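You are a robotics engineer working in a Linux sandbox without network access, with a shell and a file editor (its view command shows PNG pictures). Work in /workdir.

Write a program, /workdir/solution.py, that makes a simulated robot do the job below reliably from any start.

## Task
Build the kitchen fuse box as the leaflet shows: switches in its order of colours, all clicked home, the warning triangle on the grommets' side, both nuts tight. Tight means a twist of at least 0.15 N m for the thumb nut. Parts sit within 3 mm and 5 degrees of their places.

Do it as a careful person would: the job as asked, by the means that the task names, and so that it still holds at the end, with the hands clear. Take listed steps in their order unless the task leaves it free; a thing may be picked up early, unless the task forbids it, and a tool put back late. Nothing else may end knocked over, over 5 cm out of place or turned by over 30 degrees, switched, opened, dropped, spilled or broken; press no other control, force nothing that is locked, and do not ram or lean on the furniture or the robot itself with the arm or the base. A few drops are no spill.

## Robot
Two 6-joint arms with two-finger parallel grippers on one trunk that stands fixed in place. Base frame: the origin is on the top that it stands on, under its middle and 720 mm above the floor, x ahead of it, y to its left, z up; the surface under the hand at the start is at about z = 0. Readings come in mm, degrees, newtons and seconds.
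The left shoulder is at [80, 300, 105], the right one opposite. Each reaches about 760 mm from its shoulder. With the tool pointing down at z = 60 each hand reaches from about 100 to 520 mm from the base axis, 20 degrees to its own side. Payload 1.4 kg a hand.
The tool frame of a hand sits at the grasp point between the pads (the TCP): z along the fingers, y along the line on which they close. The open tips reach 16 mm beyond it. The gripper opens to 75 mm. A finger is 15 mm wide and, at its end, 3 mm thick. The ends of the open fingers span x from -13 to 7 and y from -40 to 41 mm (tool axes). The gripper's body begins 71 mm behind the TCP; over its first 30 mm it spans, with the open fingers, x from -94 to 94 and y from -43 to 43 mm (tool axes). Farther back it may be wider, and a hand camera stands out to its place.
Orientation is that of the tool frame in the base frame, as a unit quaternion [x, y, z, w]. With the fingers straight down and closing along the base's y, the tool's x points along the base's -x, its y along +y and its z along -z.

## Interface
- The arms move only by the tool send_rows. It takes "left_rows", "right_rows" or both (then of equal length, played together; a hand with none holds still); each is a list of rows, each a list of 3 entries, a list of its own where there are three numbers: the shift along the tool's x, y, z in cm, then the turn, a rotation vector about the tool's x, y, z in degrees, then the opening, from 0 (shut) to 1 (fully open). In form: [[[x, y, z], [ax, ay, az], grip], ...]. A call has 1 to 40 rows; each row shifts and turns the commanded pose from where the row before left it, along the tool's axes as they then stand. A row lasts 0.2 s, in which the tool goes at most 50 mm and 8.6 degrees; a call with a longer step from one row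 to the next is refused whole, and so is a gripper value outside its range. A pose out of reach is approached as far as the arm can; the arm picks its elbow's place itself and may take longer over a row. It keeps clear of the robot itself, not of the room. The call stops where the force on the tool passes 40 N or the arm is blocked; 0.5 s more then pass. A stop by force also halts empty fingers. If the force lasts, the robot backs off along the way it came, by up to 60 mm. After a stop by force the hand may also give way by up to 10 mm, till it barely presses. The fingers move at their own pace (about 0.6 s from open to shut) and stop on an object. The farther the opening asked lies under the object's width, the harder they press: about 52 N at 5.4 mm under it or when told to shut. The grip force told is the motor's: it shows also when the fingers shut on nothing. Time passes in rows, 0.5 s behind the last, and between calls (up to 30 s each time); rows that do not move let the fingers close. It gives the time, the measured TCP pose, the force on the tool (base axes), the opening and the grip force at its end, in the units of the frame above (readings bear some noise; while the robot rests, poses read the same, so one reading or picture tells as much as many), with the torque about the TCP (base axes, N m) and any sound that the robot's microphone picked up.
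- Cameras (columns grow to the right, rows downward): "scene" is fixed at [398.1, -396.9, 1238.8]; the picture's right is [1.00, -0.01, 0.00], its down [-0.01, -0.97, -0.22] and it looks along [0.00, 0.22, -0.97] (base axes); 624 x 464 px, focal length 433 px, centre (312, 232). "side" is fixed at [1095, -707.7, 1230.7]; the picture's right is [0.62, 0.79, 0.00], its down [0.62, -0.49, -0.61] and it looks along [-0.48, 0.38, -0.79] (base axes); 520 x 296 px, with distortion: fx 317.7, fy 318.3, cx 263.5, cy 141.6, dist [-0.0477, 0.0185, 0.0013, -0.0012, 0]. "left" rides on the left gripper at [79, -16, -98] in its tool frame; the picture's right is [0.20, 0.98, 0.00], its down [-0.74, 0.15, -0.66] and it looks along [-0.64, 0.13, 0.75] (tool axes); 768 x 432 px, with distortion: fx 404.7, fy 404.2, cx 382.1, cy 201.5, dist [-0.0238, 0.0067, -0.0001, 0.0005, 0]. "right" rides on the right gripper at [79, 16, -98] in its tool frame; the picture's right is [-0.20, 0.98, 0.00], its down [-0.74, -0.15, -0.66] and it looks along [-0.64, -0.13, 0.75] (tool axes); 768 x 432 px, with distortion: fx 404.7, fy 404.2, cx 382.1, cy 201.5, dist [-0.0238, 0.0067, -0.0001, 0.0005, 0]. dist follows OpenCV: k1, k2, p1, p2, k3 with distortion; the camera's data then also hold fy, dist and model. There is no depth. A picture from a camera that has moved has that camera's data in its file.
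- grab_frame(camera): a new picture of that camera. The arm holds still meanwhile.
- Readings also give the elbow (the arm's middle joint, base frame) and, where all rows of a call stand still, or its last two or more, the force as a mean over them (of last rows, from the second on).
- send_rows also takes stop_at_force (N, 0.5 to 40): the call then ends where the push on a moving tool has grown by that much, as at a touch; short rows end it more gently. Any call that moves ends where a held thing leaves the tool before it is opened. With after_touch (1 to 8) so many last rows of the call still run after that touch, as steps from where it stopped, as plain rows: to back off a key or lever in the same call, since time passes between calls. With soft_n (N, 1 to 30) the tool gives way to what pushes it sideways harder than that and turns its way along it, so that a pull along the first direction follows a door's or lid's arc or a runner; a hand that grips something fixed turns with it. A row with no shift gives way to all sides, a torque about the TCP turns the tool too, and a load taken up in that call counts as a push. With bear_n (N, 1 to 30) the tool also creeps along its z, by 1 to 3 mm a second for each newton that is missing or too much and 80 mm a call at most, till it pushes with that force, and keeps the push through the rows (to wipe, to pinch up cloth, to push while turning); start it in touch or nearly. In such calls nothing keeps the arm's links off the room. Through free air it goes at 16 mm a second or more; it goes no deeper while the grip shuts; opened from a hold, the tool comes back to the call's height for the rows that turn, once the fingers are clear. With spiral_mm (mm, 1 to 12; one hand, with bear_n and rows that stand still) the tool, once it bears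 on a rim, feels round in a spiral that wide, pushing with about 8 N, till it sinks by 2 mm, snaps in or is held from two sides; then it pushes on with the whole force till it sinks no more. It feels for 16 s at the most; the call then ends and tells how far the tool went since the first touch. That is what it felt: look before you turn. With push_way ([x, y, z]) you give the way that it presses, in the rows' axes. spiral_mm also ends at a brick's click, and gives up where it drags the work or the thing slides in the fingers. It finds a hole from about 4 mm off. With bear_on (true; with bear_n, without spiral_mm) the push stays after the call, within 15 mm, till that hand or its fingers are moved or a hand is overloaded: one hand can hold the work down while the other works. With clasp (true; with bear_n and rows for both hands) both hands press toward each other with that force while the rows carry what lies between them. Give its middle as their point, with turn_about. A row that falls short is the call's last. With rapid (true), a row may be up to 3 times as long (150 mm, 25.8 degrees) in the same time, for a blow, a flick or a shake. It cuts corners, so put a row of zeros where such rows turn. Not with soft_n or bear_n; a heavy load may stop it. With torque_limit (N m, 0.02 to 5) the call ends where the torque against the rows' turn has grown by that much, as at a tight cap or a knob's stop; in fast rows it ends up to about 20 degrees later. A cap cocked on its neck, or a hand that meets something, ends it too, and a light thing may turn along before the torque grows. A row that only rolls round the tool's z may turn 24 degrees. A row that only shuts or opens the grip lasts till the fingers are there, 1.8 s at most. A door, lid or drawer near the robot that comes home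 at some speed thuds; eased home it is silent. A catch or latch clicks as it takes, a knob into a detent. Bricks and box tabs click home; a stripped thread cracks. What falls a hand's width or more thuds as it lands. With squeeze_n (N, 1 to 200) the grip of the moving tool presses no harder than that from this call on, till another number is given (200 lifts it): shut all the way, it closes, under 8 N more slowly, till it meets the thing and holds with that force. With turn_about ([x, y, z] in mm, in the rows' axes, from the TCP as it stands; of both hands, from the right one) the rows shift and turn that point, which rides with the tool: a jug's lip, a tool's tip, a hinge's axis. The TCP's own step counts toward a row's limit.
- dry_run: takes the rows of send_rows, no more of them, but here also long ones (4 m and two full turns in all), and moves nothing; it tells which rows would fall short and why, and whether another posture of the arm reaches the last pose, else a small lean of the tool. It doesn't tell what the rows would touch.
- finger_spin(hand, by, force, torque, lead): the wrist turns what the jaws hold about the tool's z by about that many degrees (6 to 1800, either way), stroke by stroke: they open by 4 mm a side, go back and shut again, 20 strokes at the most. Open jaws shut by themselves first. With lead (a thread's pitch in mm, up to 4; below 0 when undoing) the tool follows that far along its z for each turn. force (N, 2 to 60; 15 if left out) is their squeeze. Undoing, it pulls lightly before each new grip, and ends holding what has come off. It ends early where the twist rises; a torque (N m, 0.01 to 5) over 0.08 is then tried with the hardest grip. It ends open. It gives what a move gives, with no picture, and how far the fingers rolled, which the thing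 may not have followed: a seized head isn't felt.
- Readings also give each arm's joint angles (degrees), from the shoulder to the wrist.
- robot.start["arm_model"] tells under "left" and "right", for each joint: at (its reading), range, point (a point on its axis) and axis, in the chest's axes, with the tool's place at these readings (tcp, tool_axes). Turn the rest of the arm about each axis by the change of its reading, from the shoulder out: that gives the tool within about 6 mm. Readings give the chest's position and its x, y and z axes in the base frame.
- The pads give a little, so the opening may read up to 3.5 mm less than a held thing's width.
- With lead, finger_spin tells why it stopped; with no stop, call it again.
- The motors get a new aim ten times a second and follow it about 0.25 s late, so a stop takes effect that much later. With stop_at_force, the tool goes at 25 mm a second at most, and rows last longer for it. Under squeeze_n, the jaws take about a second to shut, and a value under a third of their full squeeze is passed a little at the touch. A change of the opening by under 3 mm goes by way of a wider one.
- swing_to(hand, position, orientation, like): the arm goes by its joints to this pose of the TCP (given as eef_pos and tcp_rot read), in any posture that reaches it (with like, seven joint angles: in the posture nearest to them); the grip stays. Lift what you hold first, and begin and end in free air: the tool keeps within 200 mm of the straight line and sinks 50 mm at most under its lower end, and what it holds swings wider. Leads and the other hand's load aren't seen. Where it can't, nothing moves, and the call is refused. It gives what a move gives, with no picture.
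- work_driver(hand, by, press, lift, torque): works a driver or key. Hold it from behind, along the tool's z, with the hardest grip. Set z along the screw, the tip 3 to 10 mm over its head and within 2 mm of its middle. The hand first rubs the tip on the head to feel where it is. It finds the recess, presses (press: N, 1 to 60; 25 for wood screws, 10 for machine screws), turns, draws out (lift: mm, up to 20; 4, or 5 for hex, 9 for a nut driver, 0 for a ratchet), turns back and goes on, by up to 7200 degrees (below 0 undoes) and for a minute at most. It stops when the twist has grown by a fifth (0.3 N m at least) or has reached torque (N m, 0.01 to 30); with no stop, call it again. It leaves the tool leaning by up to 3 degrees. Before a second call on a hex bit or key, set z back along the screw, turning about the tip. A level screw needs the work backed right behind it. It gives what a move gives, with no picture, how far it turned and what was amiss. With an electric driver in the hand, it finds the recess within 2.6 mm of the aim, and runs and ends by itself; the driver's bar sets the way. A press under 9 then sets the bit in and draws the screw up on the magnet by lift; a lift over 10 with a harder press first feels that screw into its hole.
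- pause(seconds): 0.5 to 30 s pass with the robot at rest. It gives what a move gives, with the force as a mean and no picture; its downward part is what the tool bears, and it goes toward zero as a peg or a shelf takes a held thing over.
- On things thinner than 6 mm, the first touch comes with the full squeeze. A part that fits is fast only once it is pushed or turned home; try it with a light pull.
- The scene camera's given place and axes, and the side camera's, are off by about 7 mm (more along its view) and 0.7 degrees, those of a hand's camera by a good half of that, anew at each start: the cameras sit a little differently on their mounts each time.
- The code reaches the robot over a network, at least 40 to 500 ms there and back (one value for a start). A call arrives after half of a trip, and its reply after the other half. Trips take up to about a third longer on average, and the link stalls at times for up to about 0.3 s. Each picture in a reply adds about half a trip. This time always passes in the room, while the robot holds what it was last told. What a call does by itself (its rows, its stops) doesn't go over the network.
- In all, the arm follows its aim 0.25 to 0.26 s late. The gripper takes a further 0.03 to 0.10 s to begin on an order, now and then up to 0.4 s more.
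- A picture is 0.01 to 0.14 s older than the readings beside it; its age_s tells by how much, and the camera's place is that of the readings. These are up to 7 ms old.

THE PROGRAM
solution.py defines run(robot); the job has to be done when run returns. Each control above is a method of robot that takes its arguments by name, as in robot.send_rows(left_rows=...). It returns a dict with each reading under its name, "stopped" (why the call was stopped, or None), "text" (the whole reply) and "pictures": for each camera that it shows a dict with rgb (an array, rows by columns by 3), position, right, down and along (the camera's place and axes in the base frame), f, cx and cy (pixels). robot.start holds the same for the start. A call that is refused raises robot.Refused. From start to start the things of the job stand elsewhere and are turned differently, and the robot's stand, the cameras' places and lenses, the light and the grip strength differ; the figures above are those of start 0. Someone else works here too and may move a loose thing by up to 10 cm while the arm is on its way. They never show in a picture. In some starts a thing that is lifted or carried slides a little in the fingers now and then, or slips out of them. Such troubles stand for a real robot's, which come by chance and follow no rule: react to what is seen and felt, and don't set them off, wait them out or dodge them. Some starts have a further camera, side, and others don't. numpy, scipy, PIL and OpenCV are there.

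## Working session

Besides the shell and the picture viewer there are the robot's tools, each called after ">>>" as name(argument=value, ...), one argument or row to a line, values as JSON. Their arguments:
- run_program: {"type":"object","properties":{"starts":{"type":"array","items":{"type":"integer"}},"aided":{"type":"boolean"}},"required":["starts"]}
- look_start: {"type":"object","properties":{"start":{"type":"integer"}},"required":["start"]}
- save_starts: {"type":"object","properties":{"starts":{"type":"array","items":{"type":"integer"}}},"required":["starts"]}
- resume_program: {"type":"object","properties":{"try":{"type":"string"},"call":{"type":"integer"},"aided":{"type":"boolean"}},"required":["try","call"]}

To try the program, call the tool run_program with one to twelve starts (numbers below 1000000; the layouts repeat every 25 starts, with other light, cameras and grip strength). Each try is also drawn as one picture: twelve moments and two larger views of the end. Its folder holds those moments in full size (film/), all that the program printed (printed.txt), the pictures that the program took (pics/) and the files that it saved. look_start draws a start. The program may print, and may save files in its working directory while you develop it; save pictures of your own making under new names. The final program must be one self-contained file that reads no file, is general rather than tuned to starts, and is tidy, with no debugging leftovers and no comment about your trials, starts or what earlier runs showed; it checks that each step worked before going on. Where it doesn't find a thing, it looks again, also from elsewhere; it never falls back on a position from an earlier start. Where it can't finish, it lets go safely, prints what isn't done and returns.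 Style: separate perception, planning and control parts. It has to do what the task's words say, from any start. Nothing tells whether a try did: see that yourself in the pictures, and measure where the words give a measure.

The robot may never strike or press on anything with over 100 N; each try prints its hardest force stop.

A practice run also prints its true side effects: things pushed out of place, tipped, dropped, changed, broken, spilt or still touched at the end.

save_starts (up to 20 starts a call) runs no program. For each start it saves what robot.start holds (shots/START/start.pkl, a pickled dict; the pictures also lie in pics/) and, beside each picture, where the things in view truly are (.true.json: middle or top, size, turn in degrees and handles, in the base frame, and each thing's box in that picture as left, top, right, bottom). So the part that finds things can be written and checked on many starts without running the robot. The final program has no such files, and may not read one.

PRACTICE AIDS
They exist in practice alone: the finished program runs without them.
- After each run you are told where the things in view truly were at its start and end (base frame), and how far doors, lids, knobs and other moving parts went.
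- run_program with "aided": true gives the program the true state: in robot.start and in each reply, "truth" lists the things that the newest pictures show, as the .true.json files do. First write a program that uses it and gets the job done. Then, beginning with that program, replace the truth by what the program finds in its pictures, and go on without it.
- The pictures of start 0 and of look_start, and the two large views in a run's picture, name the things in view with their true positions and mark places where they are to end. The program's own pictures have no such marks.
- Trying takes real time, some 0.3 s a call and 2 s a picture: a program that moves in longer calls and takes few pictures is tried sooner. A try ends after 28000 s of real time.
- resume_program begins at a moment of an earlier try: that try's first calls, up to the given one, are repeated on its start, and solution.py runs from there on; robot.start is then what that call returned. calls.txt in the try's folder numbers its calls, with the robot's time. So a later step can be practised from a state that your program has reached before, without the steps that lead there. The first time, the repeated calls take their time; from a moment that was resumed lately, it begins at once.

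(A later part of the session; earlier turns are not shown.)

```bash
cd /workdir; cat src/70_job.py src/47_transfer.py
```

```text
# ======================================================================================================
# The job
# ======================================================================================================


class Job:
    """Finds the box and the parts, then fills the seats in the leaflet's order."""

    PATIENCE = 14
    SEAT_TIME = 1500

    def __init__(self, robot):
        self.seats = leaflet_seats()
        self.kinds = list(dict.fromkeys(seat.kind for seat in self.seats))
        self.world = World(robot, self.kinds + [kind.holder for kind in self.kinds if kind.holder])
        self.workers = {hand: Worker(self.world, hand) for hand in self.world.hands}
        self.active = self.workers[self.world.hands[0]]
        self.overhead = [name for name in ('scene', 'side') if name in robot.start['pictures']]
        self.done, self.given_up, self.failed, self.failed_views, self.presses = [], [], [], [], 0

    def worker(self, hand):
        """The worker for a hand, with the other arm out of its way."""
        if self.active.hand is not hand:
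            self.active.park()
            self.active = self.workers[hand]
        return self.active

    def worker_near(self, point):
        """The worker whose arm stands nearer to a point, with some liking for the one at work."""
        return self.worker(min(self.workers, key=lambda hand: np.linalg.norm(hand.model.base - point) - 150 * (hand is self.active.hand)))

    # Finding things

    def overviews(self):
        """Views of the middle of the table: from the fixed cameras, then from each hand."""
        for name in self.overhead:
            yield self.world.view(name)
        for hand, y in itertools.product(self.workers, (0, 150, -150)):
            self.worker(hand).face(np.array([[330.0, y, 20]]), 400)
            yield self.world.look(hand)

    def locate_box(self):
        for view in self.overviews():
            pose = find_box(view, view.arms + self.world.fixtures)
            if pose is not None:
                self.world.box = Piece(self.world.belief, base_shape(), pose, on_table(pose, 30, 5))
                return self.world.refine(view, self.world.box)
        raise Trouble('the box is not to be seen')

    def survey(self, kinds, looks):
        """Looks over the table till all parts of the kinds are found and proven, or the looks are used up."""
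        ground, near = Ground(self.world), (self.world.spills or [self.world.box.middle])[-1]
        ground.take_in(self.world.view('scene'))
        for _ in range(looks):
            if not self.world.unsure(kinds):
                break
            points = ground.next_target(near)
            near = points.mean(0)
            try:
                worker = self.worker_near(near)
                worker.narrow()
                worker.face(points, 320, used=[view.pose[:3, 3] for view in ground.views])
            except Trouble:
                self.active.recover()
            view = self.active.look()
            Review(self.world, view, ground.views)
            ground.take_in(view)
        self.given_up = self.world.unsure(self.kinds)
        self.world.lift_fences()
        return ground

    def prepare(self):
        self.world.fences = [UNSURVEYED]
        for worker in self.workers.values():
            worker.park()
        self.locate_box()
        for hand in self.workers:
            self.worker(hand).calibrate()
        self.active.park()
        view = self.world.view('scene')
        self.world.refine(view, self.world.box)
        self.world.scenery = find_stands(view, self.world.box.pose, view.arms + self.world.things())
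        self.world.fences = self.survey(self.kinds, 36).fences()
        self.world.surveyed = True

    # Bringing parts to their seats

    def transfer(self, part, held=None):
        seat = next(seat for seat in self.seats if seat.kind is part.kind and not seat.part)
        return Transfer(self.world.hands, self.world.space(part), self.world.box.pose, seat, self.failed, held)

    def way_clearing(self, part):
        """A neighbour without which a part could be taken, and the move that puts that neighbour aside."""
        others = [other for other in self.world.loose() if other is not part and other.kind.grasps]
        for other in sorted(others, key=lambda other: np.linalg.norm(other.middle - part.middle))[:4]:
            transfer = self.transfer(part)
            transfer.space = self.world.space(part, other)
            move = transfer.first_move(part.pose) and self.transfer(other).aside_move(other.pose, part.middle)
            if move:
                return move, other
        self.world.unsettle(part.middle)
        raise Trouble(f'there is no way to take the {part.kind.name}')

    def next_move(self, seat):
        """The best move toward filling a seat, and the part that it is for."""
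        unsure = self.world.unsure(self.kinds)
        self.given_up = [kind for kind in self.given_up if kind in unsure]
        if len(unsure) > len(self.given_up):
            self.survey([kind for kind in unsure if kind not in self.given_up], 7)
        if not self.world.loose(seat.kind):
            self.survey([seat.kind], 20)
        parts = self.world.loose(seat.kind)
        if not parts:
            raise Trouble(f'the {seat.kind.name} is not to be found')
        options = [option for option in ((self.transfer(part).first_move(part.pose), part) for part in parts) if option[0]]
        return min(options, key=lambda option: option[0].cost) if options else self.way_clearing(parts[0])

    def bring(self, seat):
        """Makes one move with the part in hand, or else with the part that is to be taken next."""
        worker = self.active
        if worker.load:
            moves = (self.transfer(worker.load, held).onward_move(worker.hand) for held in (worker.hold, copy.copy(worker.grasp)))
            move = next(filter(None, moves), None)
            if move is None:
                raise Trouble(f'there is no place to set the {worker.load.kind.name} down')
        else:
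            move, part = self.next_move(seat)
            worker = self.worker(move.hand)
        try:
            if not worker.load:
                worker.take(part, move.grasp, self.failed_views)
            if move.way == 'seat':
                worker.insert(seat, move.target)
            else:
                (worker.drag if move.way == 'drag' else worker.set_down)(move.target)
        except Trouble:
            self.failed.append(move)
            self.failed_views.append(worker.hand.camera.pose[:3, 3])
            raise

    def press(self, seat):
        spot = apply(seat.part.pose, seat.spot)
        for hand in sorted(self.workers, key=lambda hand: hand is not self.active.hand):
            attitude = pressing_attitude(hand, self.world.space(), spot)
            if attitude is not None:
                self.presses += 1
                return self.worker(hand).press(seat, attitude)
        raise Trouble(f'the {seat.kind.name} cannot be pressed on')

    def secure(self, seat):
        """Checks the part in a seat and presses or turns it home, or gives it up; tells whether it sits as it should."""
        part, seen = seat.part, self.active.inspect(seat)
        if seat.home:
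            return True
        if not seen:
            seat.part = None
            self.world.forget(part)
            raise Trouble(f'the {seat.kind.name} is not seen in its seat')
        if seat.way == 'screw' and seat.takes(part.local, 6, 17, 12):
            hand, grasp = turning_hold(self.world.hands, self.world.space(part), seat.kind, self.world.box.pose @ seat.pose)
            self.worker(hand).tighten(seat, grasp)
            return seat.home
        if not seat.takes(part.local, 3, seat.catch + 1.5, 8) or self.presses > 2:
            seat.part, self.presses = None, 0
            self.world.take_out(part)
            raise Trouble(f'the {seat.kind.name} sits badly')
        if seat.takes(part.local, 3, 2, 8) and (seat.way == 'slide' or self.presses > 1):
            return True
        self.press(seat)
        return False

    def recover(self, seat):
        """Frees the hand; a part that it has lost is looked for in its seat if it was close to that, or else on the table."""
        lost = self.active.recover()
        if lost and lost.kind is seat.kind and np.linalg.norm(seat.miss(inverse(self.world.box.pose) @ lost.pose)[:3]) < 15:
            self.world.put_in(lost)
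            seat.part = lost
        elif lost:
            self.world.forget(lost)
            self.world.unsettle(lost.middle)

    def fill(self, seat):
        """Fills a seat, with a limited number of moves and within a limited time."""
        self.failed, self.failed_views, self.presses = [], [], 0
        deadline = self.active.arm.reply['t'] + self.SEAT_TIME
        for _ in range(self.PATIENCE):
            try:
                if not seat.part:
                    self.bring(seat)
                elif self.secure(seat):
                    return self.done.append(seat)
            except Trouble as trouble:
                print(f'Trying again, as {trouble}.')
                self.recover(seat)
                if self.active.arm.reply['t'] > deadline:
                    break
        raise Trouble(f'the {seat.kind.name} could not be fitted')

    def finish(self):
        """Sets down what is still held, takes the hands clear and tells what is not done."""
        for attempt in range(5):
            try:
                if self.active.load and attempt < 3:
                    self.bring(None)
                elif self.active.load:
                    self.active.abandon()
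                self.active.park()
                break
            except Trouble:
                self.active.recover()
        undone = [seat.kind.name for seat in self.seats if seat not in self.done]
        print('Not done: ' + ', '.join(undone) + '.' if undone else 'The fuse box is built.')


def run(robot):
    job = Job(robot)
    try:
        job.prepare()
        for seat in job.seats:
            job.fill(seat)
    except Trouble as trouble:
        print(f'Stopped, as {trouble}.')
    job.finish()

# ======================================================================================================
# Planning: which hand takes a part how, and where it is set down on its way
# ======================================================================================================

LIFT = shift(z=10)
SPARES = (13, 7)
LOOSE = 5
NUT_OPENING = 38
STROKE_STEP = 8
SKEWS = ((15, 0), (-15, 0), (0, 25), (0, -25), (28, 0), (-28, 0), (15, 20), (15, -20), (-15, 20), (-15, -20))


class Move:
    """One hand brings a part with one grasp to a target: its seat (in the box's frame) or a place on the table."""

    def __init__(self, kind, hand, grasp, way, target, cost):
        self.kind, self.hand, self.grasp, self.way, self.target, self.cost = kind, hand, grasp, way, target, cost


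def cheapest(moves):
    return min(filter(None, moves), key=lambda move: move.cost, default=None)


def crowding(room, wanted):
    """Cost of having less room than wanted; inf with next to none."""
    return np.where(room > 0.4, 3 * (np.maximum(wanted - room, 0) / wanted) ** 2, np.inf)


def between(start, end, count):
    """Poses on the straight way from one pose to another, the end among them."""
    rotation = to_twist(inverse(start) @ end) * [0, 0, 0, 1, 1, 1]
    return np.array([shift(*(end - start)[:3, 3] * share) @ start @ from_twist(rotation * share) for share in np.linspace(0, 1, count + 1)[1:]])


def skin_balls(shape, pose=np.eye(4)):
    return np.pad(apply(pose, shape.skin), ((0, 0), (0, 1)))


def fingers_spare(space, pose, grasp):
    """How much wider than the part the fingers best open to take it at a pose, and the cost of the room left."""
    tool = pose @ grasp.pose
    tools = np.array([tool, *between(tool, tool @ grasp.back, 3), LIFT @ tool])
    costs = [crowding(space.clearance(tools, hand_hull(grasp.opening(spare)), False).min(), 7) + (SPARES[0] - spare) / 5 for spare in SPARES]
    return SPARES[np.argmin(costs)], float(min(costs))


def seat_room(space, seat, tool, width):
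    """The least room of the fingers on the last stretch into a seat, where the tool has the given pose, and as they let go."""
    tools = np.array([shift(z=rise) @ tool for rise in np.linspace(0, seat.entry[-1][2, 3], 4)])
    return min(space.clearance(tools, hand_hull(opening), False).min() for opening in (width - 2, width + LOOSE))


class Transfer:
    """Finds the cheapest chain of moves that brings a part to its seat.

    The graph's nodes are holds (a hand and a grasp) and places on the table; room is checked only along chains tried.
    Holds and places like those of moves that have failed cost more. The held grasp is one that a hand has already.
    """

    RELAY = 7.0
    AWKWARD = 24.0

    def __init__(self, hands, space, box, seat, failed=(), held=None):
        self.hands, self.space, self.box, self.seat, self.kind = hands, space, box, seat, seat.kind
        self.failed, self.held = [move for move in failed if move.kind is self.kind], held
        self.grasps = self.kind.grasps + ([held] if held else [])
        self.holds = [(hand, grasp) for hand in hands for grasp in self.grasps]
        self.tools = np.array([grasp.pose for grasp in self.grasps])
        self.own = np.array([grasp.cost + sum(2 + (move.grasp.square is grasp) for move in self.failed
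                                              if move.hand is hand and gap(move.grasp.square.pose, grasp.pose)[1] < 25) for hand, grasp in self.holds])
        self.lifting = self.own + [np.inf if grasp.weak or grasp is held else 0 for _, grasp in self.holds]
        self.seated = [seat.pose @ twin for twin in self.kind.twins]
        self.at_seat = np.array([self._seat_costs(pose) for pose in self.seated])
        if seat.way == 'screw':
            self.at_seat += 12 * np.minimum(self.at_seat / 6, 1).mean(0) - 4
        self.places, self.at_places = [], np.zeros((0, len(self.holds)))
        self.checked = set()

    def _strain(self, grasps, variants, usable):
        """For each hand and grasp the worst strain over variants of the tool poses, which are arrays ending in grasps by 4 by 4."""
        costs = []
        for hand in self.hands:
            cost = np.where(np.broadcast_to(usable, variants[0].shape[:-2]), 0.0, np.inf)
            openings = np.broadcast_to([grasp.opening(SPARES[0]) for grasp in grasps], cost.shape)
            for poses in variants:
                alive = np.isfinite(cost)
                cost[alive] = np.maximum(cost[alive], strain(hand, poses[alive], openings[alive]))
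            costs.append(cost)
        return np.concatenate(costs, -1)

    def _seat_costs(self, pose):
        variants = [self.box @ offset @ pose @ self.tools for offset in (np.eye(4), self.seat.entry[-1])]
        slants = np.array([grasp.slant for grasp in self.grasps])
        penalty = (slants / (30 if self.seat.way == 'screw' else 60)) ** 2
        return self._strain(self.grasps, variants, slants < 62) + np.tile(penalty, len(self.hands))

    def _table_costs(self, poses, grasps=None):
        """For poses that are alike but for their place and heading on the table, the costs of all holds, or of skewed ones."""
        grasps = grasps or self.grasps
        tools, backs = poses[:, None] @ np.array([grasp.pose for grasp in grasps]), np.array([grasp.back for grasp in grasps])
        hulls = [hand_hull(grasp.opening(SPARES[0])) for grasp in grasps]
        heights = np.array([(hull[:, :3] @ tool[2, :3] + tool[2, 3] - hull[:, 3]).min() for tool, hull in zip(tools[0], hulls)])
        slants = np.degrees(np.arccos(np.clip(-tools[0, :, 2, 2], -1, 1)))
        extra = crowding(heights, 2.5) + (slants / 50) ** 2
        return self._strain(grasps, [tools, tools @ backs, LIFT @ tools], np.isfinite(extra)) + np.tile(extra, len(self.hands))

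    def _add_places(self, poses, limit):
        """Adds up to so many of the poses as places, where the part has room."""
        poses = poses[np.random.default_rng(0).permutation(len(poses))[:4 * limit]]
        room = self.space.clearance(poses, skin_balls(self.kind.shape), False)
        chosen = np.flatnonzero(room > 9)[:limit]
        if len(chosen):
            extra = (Space.FAR - room[chosen]) / 20 + sum(4 * (np.linalg.norm((poses[chosen] - move.target)[:, :2, 3], axis=1) < 45)
                                                          for move in self.failed if move.way != 'seat')
            self.places += list(poses[chosen])
            self.at_places = np.vstack([self.at_places, self._table_costs(poses[chosen]) + extra[:, None]])

    def _add_free_places(self, rests):
        """Places between the arms and in open ground before each, at a number of headings."""
        spots = np.array([(x, y, 0) for x in range(140, 441, 50) for y in range(-560, 561, 40)], float)
        reach = np.min([np.linalg.norm(spots - hand.model.base, axis=1) for hand in self.hands], 0)
        room = self.space.clearance(np.array([shift(*spot) for spot in spots]), np.array([[0, 0, 5, 25.0]]), False)
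        shared, open_ground = (room > 0) & (np.abs(spots[:, 1]) < 130), (room >= Space.FAR) & (spots[:, 1] % 80 == 0)
        spots = spots[(shared | open_ground) & (reach > 150) & (reach < 430) & (np.abs(spots[:, 1] - self.box[1, 3]) < 520)]
        for rest in rests:
            self._add_places(np.array([planar(x, y, yaw) @ rest for x, y, _ in spots for yaw in range(0, 360, 30)]), 300)

    def first_move(self, pose):
        """The first move of the best chain from a pose on the table; None where there is no chain."""
        at_start = self._table_costs(pose[None])[0]
        direct = self._search(pose, at_start + self.lifting, 0)
        if direct and direct.cost < self.RELAY + 3:
            return direct
        upright = pose[2, 2] > 0.9 and self.kind.steady[0] is self.kind.rests[0]
        self._add_free_places(self.kind.steady[:1] if upright else self.kind.steady)
        move = self._search(pose, at_start + self.lifting, 3)
        if move is None or move.cost > self.AWKWARD:
            move = cheapest([move] + [self._skewed(pose, skew, 0) for skew in SKEWS])
        return move or self._drag(pose, at_start + self.own)

    def onward_move(self, hand):
        """Where the hand that has the held grasp should set the part down."""
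        self._add_free_places(self.kind.steady)
        return self._search(None, np.array([0 if hold == (hand, self.held) else np.inf for hold in self.holds]), 3, 1)

    def aside_move(self, pose, away_from):
        """A move to a free place well away from a point."""
        self._add_free_places([rest for rest in self.kind.steady if rest[2, :3] @ pose[2, :3] > 0.9])
        far = np.linalg.norm(np.array(self.places)[:, :2, 3] - away_from[:2], axis=1) > 260
        self.at_places[~far] = np.inf
        move = self._search(pose, self._table_costs(pose[None])[0] + self.lifting, 3, 1)
        return move or cheapest(self._skewed(pose, skew, 1) for skew in SKEWS)

    def _skewed(self, pose, skew, least):
        """The first move of the best chain that begins with a skewed grasp; the part must not turn far into the table."""
        grasps = [grasp.skewed(*skew) for grasp in self.grasps]
        costs = self._table_costs(pose[None], grasps)[0].reshape(len(self.hands), -1)
        for index in np.flatnonzero(np.isfinite(costs).any(0)):
            grasp = grasps[index]
            lowest = apply(pose @ grasp.pose @ inverse(grasp.square.pose), self.kind.shape.corners)[:, 2].min()
            fitting = lowest > -5 and self.kind.room(grasp.pose, grasp.opening(SPARES[-1])) > 1.5
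            costs[:, index] += 4 + grasp.play / 3 if fitting else np.inf
        return self._search(pose, costs.ravel() + self.lifting, 3, least, starts=grasps)

    def _drag(self, pose, at_start):
        """A short slide over the table to a place from which a chain goes on."""
        first = len(self.places)
        steps = [planar(x, y, 0) @ about(pose[:3, 3], turn('z', yaw)) @ pose for yaw in (0, -25, 25, -50, 50)
                 for x, y in itertools.product(range(-150, 151, 30), repeat=2)]
        self._add_places(np.array(steps), 400)
        balls = skin_balls(self.kind.shape)
        least = min(5, self.space.clearance(pose[None], balls, False)[0] - 1)
        barred = np.zeros(self.at_places.shape)
        barred[:first] = np.inf
        barred[first:] += np.array([[sum(gap(pose, place)) / 60] for place in self.places[first:]]).reshape(-1, 1)
        for _ in range(300):
            move = self._search(pose, at_start, 3, 1, barred)
            if move is None:
                return None
            index, hold = next(i for i, place in enumerate(self.places) if place is move.target), self.holds.index((move.hand, move.grasp))
            poses = between(pose, move.target, 16)
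            tools = poses @ move.grasp.pose
            if self.space.clearance(poses, balls, False).min() < least:
                barred[index] = np.inf
            elif self.space.clearance(tools, hand_hull(move.grasp.width), False).min() < 2 or np.isinf(strain(move.hand, tools, move.grasp.width)).any():
                barred[index, hold] = np.inf
            else:
                return Move(self.kind, move.hand, move.grasp, 'drag', move.target, move.cost)
        return None

    def _search(self, pose, at_start, most, least=0, first_leg=0.0, starts=None):
        """The first move of the cheapest chain with so many stops at most and least.

        first_leg adds to the first stop's costs, and starts are the grasps as they are begun at the start.
        """
        count, at_start, started, starts = len(self.tools), at_start.copy(), set(), starts or self.grasps
        for _ in range(3000):
            total, links = self._cheapest(at_start, most if self.places else 0, least, first_leg)
            if not links:
                return None
            fresh = [link for link in links if (*link[:2], link[2] % count) not in self.checked | started]
            if not fresh:
                (_, _, hold), (where, index, _) = links[:2]
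                target = (self.seated if where == 'seat' else self.places)[index]
                return Move(self.kind, self.holds[hold][0], starts[hold % count], where, target, total)
            where, index, hold = fresh[0]
            (started if where == 'start' else self.checked).add((where, index, hold % count))
            grasp, alike = self.holds[hold][1], slice(hold % count, None, count)
            if where == 'seat':
                room = seat_room(self.space, self.seat, self.box @ self.seated[index] @ grasp.pose, grasp.width)
                self.at_seat[index, alike] += crowding(room, 3)
            elif where == 'place':
                self.at_places[index, alike] += fingers_spare(self.space, self.places[index], grasp)[1]
            elif pose is not None:
                at_start[alike] += fingers_spare(self.space, pose, starts[hold % count])[1]
        return None

    def _cheapest(self, at_start, most, least, first_leg):
        """Total cost and links (where, index, hold) of the cheapest chain; no links where there is none."""
        onward = self.at_seat.min(0)
        totals, steps = [at_start + onward + (np.inf if least else 0)], []
        for stops in range(most):
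            if min(total.min() for total in totals) < (stops + 1) * self.RELAY:
                break
            usable = np.flatnonzero(np.isfinite(onward + self.lifting))
            if not len(usable):
                break
            taking = self.at_places[:, usable] + (onward + self.lifting)[usable]
            leaving = self.at_places + taking.min(1, keepdims=True) + self.RELAY
            steps.append((leaving, usable[taking.argmin(1)]))
            onward = leaving.min(0)
            totals.append(at_start + ((leaving + first_leg).min(0) if np.ndim(first_leg) else onward))
        stops, hold = np.unravel_index(np.argmin(totals), np.shape(totals))
        if np.isinf(totals[stops][hold]):
            return np.inf, []
        total, links = float(totals[stops][hold]), [('start', 0, hold)]
        for leaving, taken in steps[:stops][::-1]:
            place = (leaving[:, hold] + (first_leg[:, hold] if np.ndim(first_leg) and len(links) == 1 else 0)).argmin()
            links += [('place', place, hold), ('place', place, taken[place])]
            hold = taken[place]
        return total, links + [('seat', self.at_seat[:, hold].argmin(), hold)]


def pressing_attitude(hand, space, spot):
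    """The best turn of the shut hand for pressing down on a spot; None where it cannot get there."""
    attitudes = ATTITUDES[ATTITUDES[:, 2, 2] < -0.75]
    tools = shift(*spot) @ attitudes @ shift(*-FINGERTIP)
    costs = np.maximum(strain(hand, shift(z=-8) @ tools, 0), strain(hand, shift(z=20) @ tools, 0)) + 30 * (1 + attitudes[:, 2, 2])
    order = np.argsort(costs)[:60]
    costs = costs[order] + crowding(space.clearance(shift(z=4) @ tools[order], hand_hull(0)), 4)
    return attitudes[order[costs.argmin()]] if np.isfinite(costs.min()) else None


def stroke(hand, space, nut, grip):
    """Poses of the tool along the longest clockwise sweep about a nut's axis for which it has reach and room.

    The grip is the tool's pose in the nut's frame.
    """
    poses = np.array([nut @ turn('z', -angle) @ grip for angle in range(0, 360, STROKE_STEP)])
    free = np.isfinite(strain(hand, poses, NUT_OPENING) + strain(hand, shift(z=12) @ poses, NUT_OPENING))
    free &= space.clearance(shift(z=3) @ poses, hand_hull(NUT_OPENING)) > 1
    lengths = [np.argmin(np.roll(free, -first)) for first in range(len(poses))]
    return np.roll(poses, -np.argmax(lengths), 0)[:max(lengths)]


def turning_hold(hands, space, kind, nut):
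    """The hand and the grasp with the longest and most upright strokes on a nut at a pose."""
    holds = [(hand, grasp) for hand in hands for grasp in kind.grasps if grasp.pose[1, 1] > 0.999]
    return max(holds, key=lambda hold: len(stroke(hold[0], space, nut, hold[1].pose)) / (1 + (hold[1].slant / 20) ** 2))
```

```bash
cd /workdir; cat src/50_arm.py src/60_skills.py
```

```text
# ======================================================================================================
# Control: one arm
# ======================================================================================================


class Trouble(Exception):
    """A step did not go as planned."""


class Friction:
    """Learns how far each joint's aim has to lead it, by direction and load."""

    def __init__(self):
        self.factors = np.array([[0, -0.1, -0.1, -0.05, 0, 0], [0.6, 1.05, 1.05, 1.15, 1.15, 0.95],
                                 [0, -0.045, 0, 0, 0, 0], [0, 0.14, 0.1, 0.2, 0, 0]]).T
        self.covariance = np.tile(np.diag([0.08, 0.25, 0.03, 0.04]) ** 2, (6, 1, 1))

    @staticmethod
    def features(directions, weight):
        load = weight - [0, 4.2, 5.2, 0.2, 0, 0]
        return np.stack([np.ones(6), directions, load, directions * load], 1)

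    def lead(self, directions, weight):
        return (self.features(directions, weight) * self.factors).sum(1)

    def learn(self, directions, weight, lags):
        self.covariance += np.diag([0.01, 0.015, 0, 0]) ** 2
        for joint, features in enumerate(self.features(directions, weight)):
            if directions[joint]:
                link = self.covariance[joint] @ features
                gain = link / (features @ link + 0.18 ** 2)
                self.factors[joint] += gain * np.clip(lags[joint] - features @ self.factors[joint], -0.6, 0.6)
                self.covariance[joint] -= np.outer(gain, link)


class Arm:
    """Moves one arm by its joints, making up for their friction and their softness."""

    STIFFNESS = np.array([80.0, 80.0, 80.0, 10.0, 10.0, 10.0])
    JUMP = np.array([0.09, 0.17, 0.17, 0.14, 0.12, 0.15])

    def __init__(self, robot, hand):
        self.robot, self.hand, self.side, self.model = robot, hand, hand.side, hand.model
        self.grip = 1.0
        self.friction = Friction()
        self.reply, self.heard, self.aim = robot.start, '', None
        self.regain_aim()

    def read(self, reply):
        """Takes in a reply's readings; the tool's position refines the rounded joint angles."""
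        self.reply = reply
        self.heard += reply.get('heard') or ''
        joints = np.array(reply[self.side + '_joint angles'])[self.model.USED]
        tool = self.model.forward(joints)
        jacobian = tool[:3, :3] @ self.model.jacobian(joints)[:3]
        miss = np.array(reply[self.side + '_eef_pos']) - tool[:3, 3]
        self.hand.moved_to(joints + jacobian.T @ np.linalg.solve(jacobian @ jacobian.T + 6 * np.eye(3), miss))
        self.hand.opening = reply[self.side + '_grip_width']

    def rows(self, postures, start):
        """Rows that take the commanded pose through the postures."""
        rows = []
        for pose in self.model.forward(np.clip(postures, *(self.model.limits + [0.7, -0.7]).T)):
            count = int(max(gap(start, pose)[0] / 48, gap(start, pose)[1] / 8.4)) + 1
            for remaining in range(count, 0, -1):
                step = to_twist(inverse(start) @ pose) / remaining
                rows.append([(step[:3] / 10).tolist(), np.degrees(step[3:]).tolist(), float(self.grip)])
                start = start @ from_twist(step)
        return rows

    def send(self, postures):
        rows = self.rows(postures, self.aim)
        for first in range(0, len(rows), 40):
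            batch = rows[first:first + 40]
            reply = self.robot.send_rows(**{self.side + '_rows': batch})
            for move, rotation, _ in batch:
                self.aim = self.aim @ from_twist(np.r_[np.array(move) * 10, np.radians(rotation)])
            self.read(reply)
            if reply['stopped'] or 'out of reach' in reply['text']:
                self.regain_aim()
                raise Trouble(reply['stopped'] or 'the arm fell short')

    def regain_aim(self):
        """Gives the arm a known aim where it stands; rows only tell changes, so their small losses add up."""
        aim = self.model.forward(self.hand.joints + self.lead(self.hand.joints))
        try:
            self.read(self.robot.swing_to(hand=self.side, position=aim[:3, 3].tolist(), like=self.reply[self.side + '_joint angles'],
                                          orientation=Rotation.from_matrix(aim[:3, :3]).as_quat().tolist()))
        except self.robot.Refused:
            pass
        self.aim = aim

    def lead(self, joints, directions=0.0):
        return self.friction.lead(np.zeros(6) + directions, self.model.weight(joints))

    def follow(self, postures, learn=True):
        """Goes through the postures and comes to rest at the last, with no pull left on the joints."""
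        path = np.vstack([self.hand.joints, postures])
        directions = np.clip(np.diff(path, axis=0) / 0.03, -1, 1)
        aims = [joints + self.lead(joints, way) for joints, way in zip(path[1:], directions)]
        first = path[0] + self.lead(path[0], 0.8 * directions[0])
        self.send([first] + aims + [aims[-1]] * 3 + [path[-1] + self.lead(path[-1])])
        if learn:
            run = path[-1] - path[max(0, len(path) - 5)]
            sure = (np.abs(run) > 0.5) & (run * directions[-1] >= np.abs(run))
            self.friction.learn(np.where(sure, directions[-1], 0), self.model.weight(path[-1]), aims[-1] - self.hand.joints)

    def straight(self, pose, step=6.0, learn=True):
        """Moves the tool along a straight line to where it truly has the pose."""
        distance, angle = gap(self.hand.pose, pose)
        postures = [leaned(self.hand, stage, 15, 1.5) for stage in between(self.hand.pose, pose, int(max(distance, 3 * angle) / step) + 1)]
        if any(posture is None for posture in postures):
            raise Trouble('the pose is out of reach')
        self.follow(postures, learn)

    def settle(self, pose, point, tolerance, tries=10):
        """Nudges the tool to a pose with as few joints as will do, since each moves in small jumps.

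        What counts is the error at a point of the tool's frame; the tolerance is a twist in the room's axes.
        """
        subsets, stuck = np.array(list(itertools.product([False, True], repeat=6))[1:]), np.zeros(6)
        for attempt in range(tries + 1):
            here = self.hand.pose @ shift(*point)
            scale = np.kron(np.eye(2), here[:3, :3]) / tolerance[:, None]
            error = scale @ to_twist(inverse(here) @ pose @ shift(*point))
            if np.abs(error).max() < 1 + 0.05 * attempt or attempt == tries:
                return float(np.abs(error).max())
            jacobian = scale @ adjoint(shift(*np.negative(point))) @ self.model.jacobian(self.hand.joints)
            options = []
            for subset in subsets:
                step = np.zeros(6)
                step[subset] = np.linalg.lstsq(jacobian[:, subset], error, rcond=None)[0]
                step = np.sign(step) * np.maximum(np.abs(step), 1.3 * self.JUMP)
                options.append((((error - jacobian @ step) ** 2).sum() + ((jacobian * self.JUMP * subset) ** 2).sum(), step))
            step = min(options, key=lambda option: option[0])[1]
            start = self.hand.joints
            aim = start + step + self.lead(start, np.sign(step)) + np.where(stuck * step > 0, stuck, 0)
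            kick = np.sign(step) * np.maximum(0.45 - np.abs(step), 0)
            self.send([aim + kick, aim, aim, start + step + self.lead(start)])
            stayed = (self.hand.joints - start) * step < 0.3 * step ** 2
            stuck = np.where(step == 0, stuck, np.clip(stuck + 0.2 * np.sign(step), -0.8, 0.8) * stayed)

    def give(self, joints, force, point):
        """By how much the joints' aims must lie beyond a posture for a point of the tool to push down with a force."""
        force = -force * self.hand.pose_at(joints)[2, :3]
        torques = np.degrees(self.model.jacobian(joints)).T @ np.r_[force, np.cross(point, force)] / 1000
        return np.degrees(torques / self.STIFFNESS)

    def sweep(self, poses, force, point):
        """Goes through the poses while pushing down; gives the twist against a clockwise turn at the end, in N m."""
        path = np.vstack([self.hand.joints, self.hand.readings_for(poses)])
        directions = np.clip(np.diff(path, axis=0) / 0.1, -1, 1)
        aims = [joints + self.lead(joints, way) + self.give(joints, force, point) for joints, way in zip(path[1:], directions)]
        self.send(aims + [aims[-1]] * 2)
        return self.reply[self.side + '_moment'][2]

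    def push(self, pose, force, point):
        """Pushes down with a point of the tool, which stands about at the pose; a tremor frees the joints' friction."""
        joints = self.hand.readings_for(pose)
        aim = joints + self.give(joints, force, point)
        self.send([aim + self.lead(joints, way) for way in (0.7, -0.7, 0.7, -0.7, 0)])

    def relax(self):
        self.send([self.hand.joints + self.lead(self.hand.joints)] * 2)

    def set_grip(self, opening, squeeze=200):
        self.grip = float(np.clip(opening / FULL_OPENING, 0, 1))
        self.read(self.robot.send_rows(**{self.side + '_rows': [[[0, 0, 0], [0, 0, 0], self.grip]]}, squeeze_n=squeeze))

# ======================================================================================================
# Control: skills of one hand
# ======================================================================================================


class Worker:
    """One arm that looks, takes, carries and fits parts."""

    PROBES = ((0, 0), (0, 0), (0.8, 0.6), (-0.8, -0.6), (0.6, -0.9), (-0.6, 0.9))
    RUNNING_SQUEEZE = 15
    SPIRAL = np.array([shift(*(0.7 + step / 20) * np.array([np.cos(step / 2), np.sin(step / 2)])) for step in range(38)])
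    SLACK_TWIST = 0.18
    TIGHT_TWIST = 0.32

    def __init__(self, world, hand):
        self.world, self.hand, self.arm = world, hand, Arm(world.robot, hand)
        self.load, self.grasp = None, None

    # Going and looking

    def travel(self, goals):
        """Goes by a free path to the first of the postures to which there is one."""
        opening = round(self.grasp.width if self.load else self.arm.grip * FULL_OPENING)
        balls = hand_hull(opening, 6)
        if self.load:
            balls = np.vstack([balls, skin_balls(self.load.shape, self.load.local)])
        for goal in [goal for goal in goals if goal is not None][:3]:
            path = find_path(self.hand, self.world.space(self.load), balls, opening, goal)
            if path is not None:
                self.arm.follow(path)
                return self.arm.regain_aim()
        raise Trouble('there is no free path')

    def park(self):
        goals = [PARKED + [more, 0, 0, 0, 0, 0] for more in (0, 15, -15)]
        if min(np.abs(goal - self.hand.joints).max() for goal in goals) > 5:
            self.travel(goals)

    def narrow(self):
        """Brings the empty fingers together, so that they hide less of the camera's picture."""
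        if self.hand.opening > 8:
            self.arm.set_grip(5)

    def face(self, points, distance, near=None, used=()):
        """Goes to where the camera sees some points well, close to a posture and off the places used."""
        near = self.hand.joints if near is None else near
        self.travel(viewpoints(self.hand, round(self.arm.grip * FULL_OPENING), self.world.space(), self.world.things(), points, distance, near, used))

    def look(self):
        view = self.world.look(self.hand)
        for landmark in self.world.landmarks:
            self.world.refine(view, landmark)
        return view

    def calibrate(self):
        """Learns the joints' offsets from views of the box from three sides."""
        box, used, seen = self.world.box, [], 0
        self.narrow()
        for _ in range(7):
            self.face(upper_points(box), 300, used=used)
            view = self.world.look(self.hand)
            used.append(view.pose[:3, 3])
            guess = find_box(view, self.world.screens(box), box.pose)
            seen += guess is not None and self.world.refine(view, box, guess).good
            if seen == 3:
                return
        raise Trouble(f'the {self.hand.side} hand does not see the box')

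    def check_loose(self, part):
        """Makes sure that a loose part is about where it is thought to be, and checks on its neighbours."""
        self.world.belief.loosen(part, part.slack(1.5, 2))
        if part not in Review(self.world, self.look()).confirmed:
            raise Trouble(f'the {part.kind.name} is not seen where it was')

    def watch(self):
        """Looks at the held part and what lies round it; tells whether the part is seen in the fingers."""
        return self.world.track_held(self.look(), self.load).good

    def inspect(self, seat):
        """Looks at a part in the box, and from a second side if it seems off its seat; tells whether it is seen there."""
        part, used, seen = seat.part, [], 0
        if seat.home:
            part.local = shift(*-seat.miss(part.local)[:3]) @ part.local
        self.world.belief.reset(part, spreads(1.5, 1.5, 1.5, 1.5))
        for _ in range(3):
            self.face(upper_points(part), 220, used=used)
            view = self.look()
            used.append(view.pose[:3, 3])
            seen += self.world.track(view, part, covariance(spreads(4, 4, 5, 5))).good
            if seen == 2 or seen and (seat.home or seat.takes(part.local, 2, 2, 4)):
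                break
        return seen > 0

    # Taking and leaving

    def holds(self, grasp):
        return max(grasp.width - 4.5, 1) < self.hand.opening < grasp.width + 2

    def take(self, part, grasp, failures=()):
        """Grips a loose part; it is looked at from other places than the failures'."""
        self.face(upper_points(part), 220, leaned(self.hand, part.pose @ grasp.pose @ grasp.back), failures)
        part.question()
        self.check_loose(part)
        spare, crowded = fingers_spare(self.world.space(part), part.pose, grasp)
        if np.isinf(crowded):
            raise Trouble(f'there is no room for the fingers at the {part.kind.name}')
        self.arm.grip = grasp.opening(spare) / FULL_OPENING
        self.travel([leaned(self.hand, part.pose @ grasp.pose @ grasp.back, 15)])
        self.check_loose(part)
        self.arm.settle(part.pose @ grasp.pose @ grasp.back, PAD, spreads(1.3, 4, 2, 2), 3)
        self.arm.straight(part.pose @ grasp.pose, 5)
        self.arm.settle(part.pose @ grasp.pose, PAD, spreads(0.9, 1, 1.2, 1.5), 4)
        self.arm.set_grip(0)
        if not self.holds(grasp):
            self.arm.set_grip(grasp.opening(spare))
            self.arm.straight(self.hand.pose @ grasp.back, learn=False)
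            self.world.belief.loosen(part, part.slack(4, 8))
            raise Trouble(f'the fingers missed the {part.kind.name}')
        self.world.attach(part, self.hand, grasp.square)
        self.load, self.grasp = part, grasp.square

    @property
    def hold(self):
        """The grasp as it has come to be."""
        return Grasp(inverse(self.load.local), self.grasp.width, back=self.grasp.back)

    def tool_for(self, pose):
        """The tool's pose that gives the held part a pose."""
        return pose @ inverse(self.load.local)

    def lift(self):
        """Raises the held part straight up till it is free."""
        rises = np.array([shift(z=z) for z in range(10, 71, 10)])
        room = self.world.space(self.load).clearance(rises @ self.load.pose, skin_balls(self.load.shape))
        self.arm.straight(rises[np.argmax(room > 3)] @ self.hand.pose, learn=False)

    def let_go(self, opening, way):
        """Opens the fingers a little and draws them back to a pose."""
        self.arm.set_grip(opening)
        self.load = self.grasp = None
        self.arm.straight(way, learn=False)

    def leave(self):
        """Lets go of the held part, which rests on the table."""
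        part, grasp = self.load, self.hold
        self.world.put_down(part)
        self.let_go(grasp.opening(fingers_spare(self.world.space(part), part.pose, grasp)[0]), self.hand.pose @ grasp.back)

    def set_down(self, place):
        """Carries the held part to a place on the table and leaves it there."""
        part = self.load
        self.lift()
        self.travel([leaned(self.hand, self.tool_for(shift(z=20) @ place), 15)])
        self.watch()
        self.arm.settle(self.tool_for(LIFT @ place), part.local[:3, 3], spreads(4, 3, 1, 3), 3)
        self.arm.straight(self.tool_for(shift(z=-1) @ place), 3, False)
        self.arm.push(self.tool_for(place), 3, apply(part.local, part.shape.middle))
        self.arm.relax()
        if apply(part.pose, part.shape.corners)[:, 2].min() > 6:
            raise Trouble(f'something lies under the {part.kind.name}')
        self.leave()

    def drag(self, place):
        """Slides the held part over the table to a place and leaves it there."""
        self.arm.straight(shift(z=1) @ self.tool_for(place), 5, False)
        self.leave()

    def abandon(self):
        """Lowers the held part onto whatever lies under it, and lets go."""
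        falls = np.array([shift(z=-z) for z in range(0, 200, 2)])
        room = Space(self.world.things(self.load)).clearance(falls @ self.load.pose, skin_balls(self.load.shape))
        with contextlib.suppress(Trouble):
            self.arm.straight(falls[np.argmax(room < 1)] @ self.hand.pose, 4, False)
        self.world.forget(self.load)
        self.let_go(self.grasp.opening(LOOSE), shift(z=25) @ self.hand.pose)

    def recover(self):
        """Frees the hand after a trouble; gives the part, if any, that has left its fingers."""
        lost = None
        if self.arm.grip == 0:
            self.arm.set_grip(0)
            if self.load and not self.holds(self.grasp):
                lost, self.load, self.grasp = self.load, None, None
            if not self.load and self.hand.opening > 1:
                self.arm.set_grip(self.hand.opening + LOOSE)
        if not self.load and self.world.space(lost).clearance(self.hand.pose[None], hand_hull(round(self.hand.opening)))[0] < 8:
            with contextlib.suppress(Trouble):
                self.arm.straight(shift(z=20) @ self.hand.pose, learn=False)
        return lost

    # Fitting

    def height(self, seat, part):
        """How far above its seat a part is thought to be."""
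        return seat.miss(inverse(self.world.box.pose) @ part.pose)[2]

    def insert(self, seat, target):
        """Carries the held part to its seat, where it is to have the target pose, and fits it."""
        def tool(offset):
            return self.tool_for(self.world.box.pose @ offset @ target)

        def check():
            if not self.watch():
                raise Trouble(f'the {part.kind.name} is not seen in the fingers')
            if seat_room(self.world.space(part), seat, tool(np.eye(4)), self.grasp.width) < -1.5:
                raise Trouble(f'the {part.kind.name} has slid too far in the fingers')

        part = self.load
        if seat.way == 'screw':
            target = inverse(self.world.box.pose) @ self.nut_stroke(seat, inverse(part.local))[1] @ part.local
        self.lift()
        self.travel([leaned(self.hand, tool(seat.entry[0]), 15)])
        check()
        for x, y in self.PROBES:
            probe = shift(x, y)
            self.arm.straight(tool(probe @ seat.entry[-1]), 4)
            check()
            self.arm.settle(tool(probe @ seat.entry[-1]), part.local[:3, 3], spreads(0.5, 1.5, 0.7, 0.7))
            self.arm.heard = ''
            if (self.start_thread if seat.way == 'screw' else self.drive)(seat, tool(probe)):
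                self.world.put_in(part)
                seat.part = part
                return self.let_go(self.grasp.opening(LOOSE + 1), shift(z=18) @ self.hand.pose)
        self.arm.straight(tool(seat.entry[0]), 4, False)
        raise Trouble(f'the {part.kind.name} does not go in')

    def bear_down(self, seat, pose, point, height, forces):
        """Pushes ever harder toward a pose of the tool, till there is a click or the height shows that it is of no use."""
        with contextlib.suppress(Trouble):
            for force in forces:
                if 'snap' in self.arm.heard or (force > 8 and (height() > seat.catch or seat.way == 'slide' and height() < 0.8)):
                    break
                self.arm.push(shift(z=max(height(), 0) - 1) @ pose, force, point)
        self.arm.relax()
        seat.home |= 'snap' in self.arm.heard

    def drive(self, seat, tool):
        """Lowers the held part into its seat and pushes it home; tells whether it went in."""
        self.arm.straight(tool, 2.5, False)
        self.bear_down(seat, tool, self.load.local[:3, 3], lambda: self.height(seat, self.load), (4, 8, 12, 16))
        return seat.home or self.watch() and self.height(seat, self.load) < seat.catch

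    def press(self, seat, attitude):
        """Presses a part that is in its seat home, with the tips of the shut fingers."""
        def tool(height):
            return shift(*apply(seat.part.pose, seat.spot) + [0, 0, height]) @ attitude @ shift(*-FINGERTIP)

        self.arm.set_grip(0)
        self.travel([leaned(self.hand, tool(14), 15)])
        self.world.refine(self.look(), seat.part)
        self.arm.settle(tool(8), FINGERTIP, spreads(1, 2, 3, 4), 4)
        self.arm.heard = ''
        self.arm.straight(tool(0), 2.5, False)
        self.bear_down(seat, tool(-1), FINGERTIP, lambda: 1.0, (4, 8, 12, 17, 23))
        self.arm.straight(tool(20), learn=False)

    # Screwing

    def nut_stroke(self, seat, grip):
        """The tool's poses for a stroke on a nut at the height of its seat."""
        poses = stroke(self.hand, self.world.space(self.load, seat.part), self.world.box.pose @ seat.pose, grip)
        if len(poses) < 5:
            raise Trouble('there is no room to turn the nut')
        return poses

    def start_thread(self, seat, tool):
        """Sets the held nut on its stud, feeling round for it if need be, and gives it a first turn; tells whether it is on."""
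        nut, point = self.load, self.load.local[:3, 3]
        self.arm.straight(shift(z=5) @ tool, 2.5, False)
        if self.height(seat, nut) > seat.catch:
            self.arm.sweep(shift(z=self.height(seat, nut) - 2) @ self.SPIRAL @ tool, 3, point)
        self.arm.push(shift(z=self.height(seat, nut) - 1) @ tool, 3, point)
        height = self.height(seat, nut)
        if height > seat.catch:
            return False
        self.arm.set_grip(0, self.RUNNING_SQUEEZE)
        self.arm.sweep(shift(z=height - 0.5) @ self.nut_stroke(seat, inverse(nut.local)), 3, point)
        self.arm.relax()
        return True

    def resists(self):
        """Turns the gripped nut on in small steps; tells whether the twist against it stays high."""
        twists = []
        for _ in range(7):
            twists.append(self.arm.sweep([about(apply(self.hand.pose, PAD), turn('z', -3.2)) @ self.hand.pose], 1, PAD))
            if len(twists) > 1 and max(twists[-2:]) < self.SLACK_TWIST:
                break
            if len(twists) > 2 and min(twists[-3:]) > self.TIGHT_TWIST:
                return True
        return False

    def measure(self, seat):
        """Looks how high a nut stands on its stud."""
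        self.world.belief.loosen(seat.part, np.r_[0.3, 0.3, 1.5, 0, 0, 0])
        if not self.world.refine(self.look(), seat.part).good:
            raise Trouble('the nut is not seen on its stud')

    def tighten(self, seat, grasp):
        """Runs a nut down stroke by stroke with a light grip, and tries its twist with the hardest grip after each."""
        nut, poses = seat.part, self.nut_stroke(seat, grasp.pose)
        nut.local = shift(z=self.height(seat, nut)) @ seat.pose
        self.world.belief.reset(nut, spreads(0.6, 1.5, 0.5, 1))
        self.arm.grip = NUT_OPENING / FULL_OPENING
        self.travel([leaned(self.hand, shift(z=self.height(seat, nut) + 18) @ poses[0], 15)])
        for count in range(3600 // (STROKE_STEP * (len(poses) - 3)) + 4):
            if count % 3 == 0:
                self.measure(seat)
                poses = self.nut_stroke(seat, grasp.pose)
            level = shift(z=max(self.height(seat, nut), 0)) @ poses
            self.arm.straight(level[0], 4, False)
            self.arm.settle(level[0], PAD, spreads(1.8, 2, 3, 6), 2)
            self.arm.set_grip(0, self.RUNNING_SQUEEZE)
            with contextlib.suppress(Trouble):
                self.arm.sweep(level[:-3], 2, PAD)
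            self.arm.relax()
            self.arm.set_grip(0)
            tight = self.holds(grasp) and self.resists()
            self.arm.relax()
            self.arm.set_grip(NUT_OPENING)
            if tight:
                self.arm.straight(shift(z=20) @ self.hand.pose, learn=False)
                self.measure(seat)
                seat.home = self.height(seat, nut) < 5
                return
            self.arm.follow(self.hand.readings_for(shift(z=2) @ level[-4::-1]), False)
            self.arm.regain_aim()
        raise Trouble('the nut does not get tight')
```

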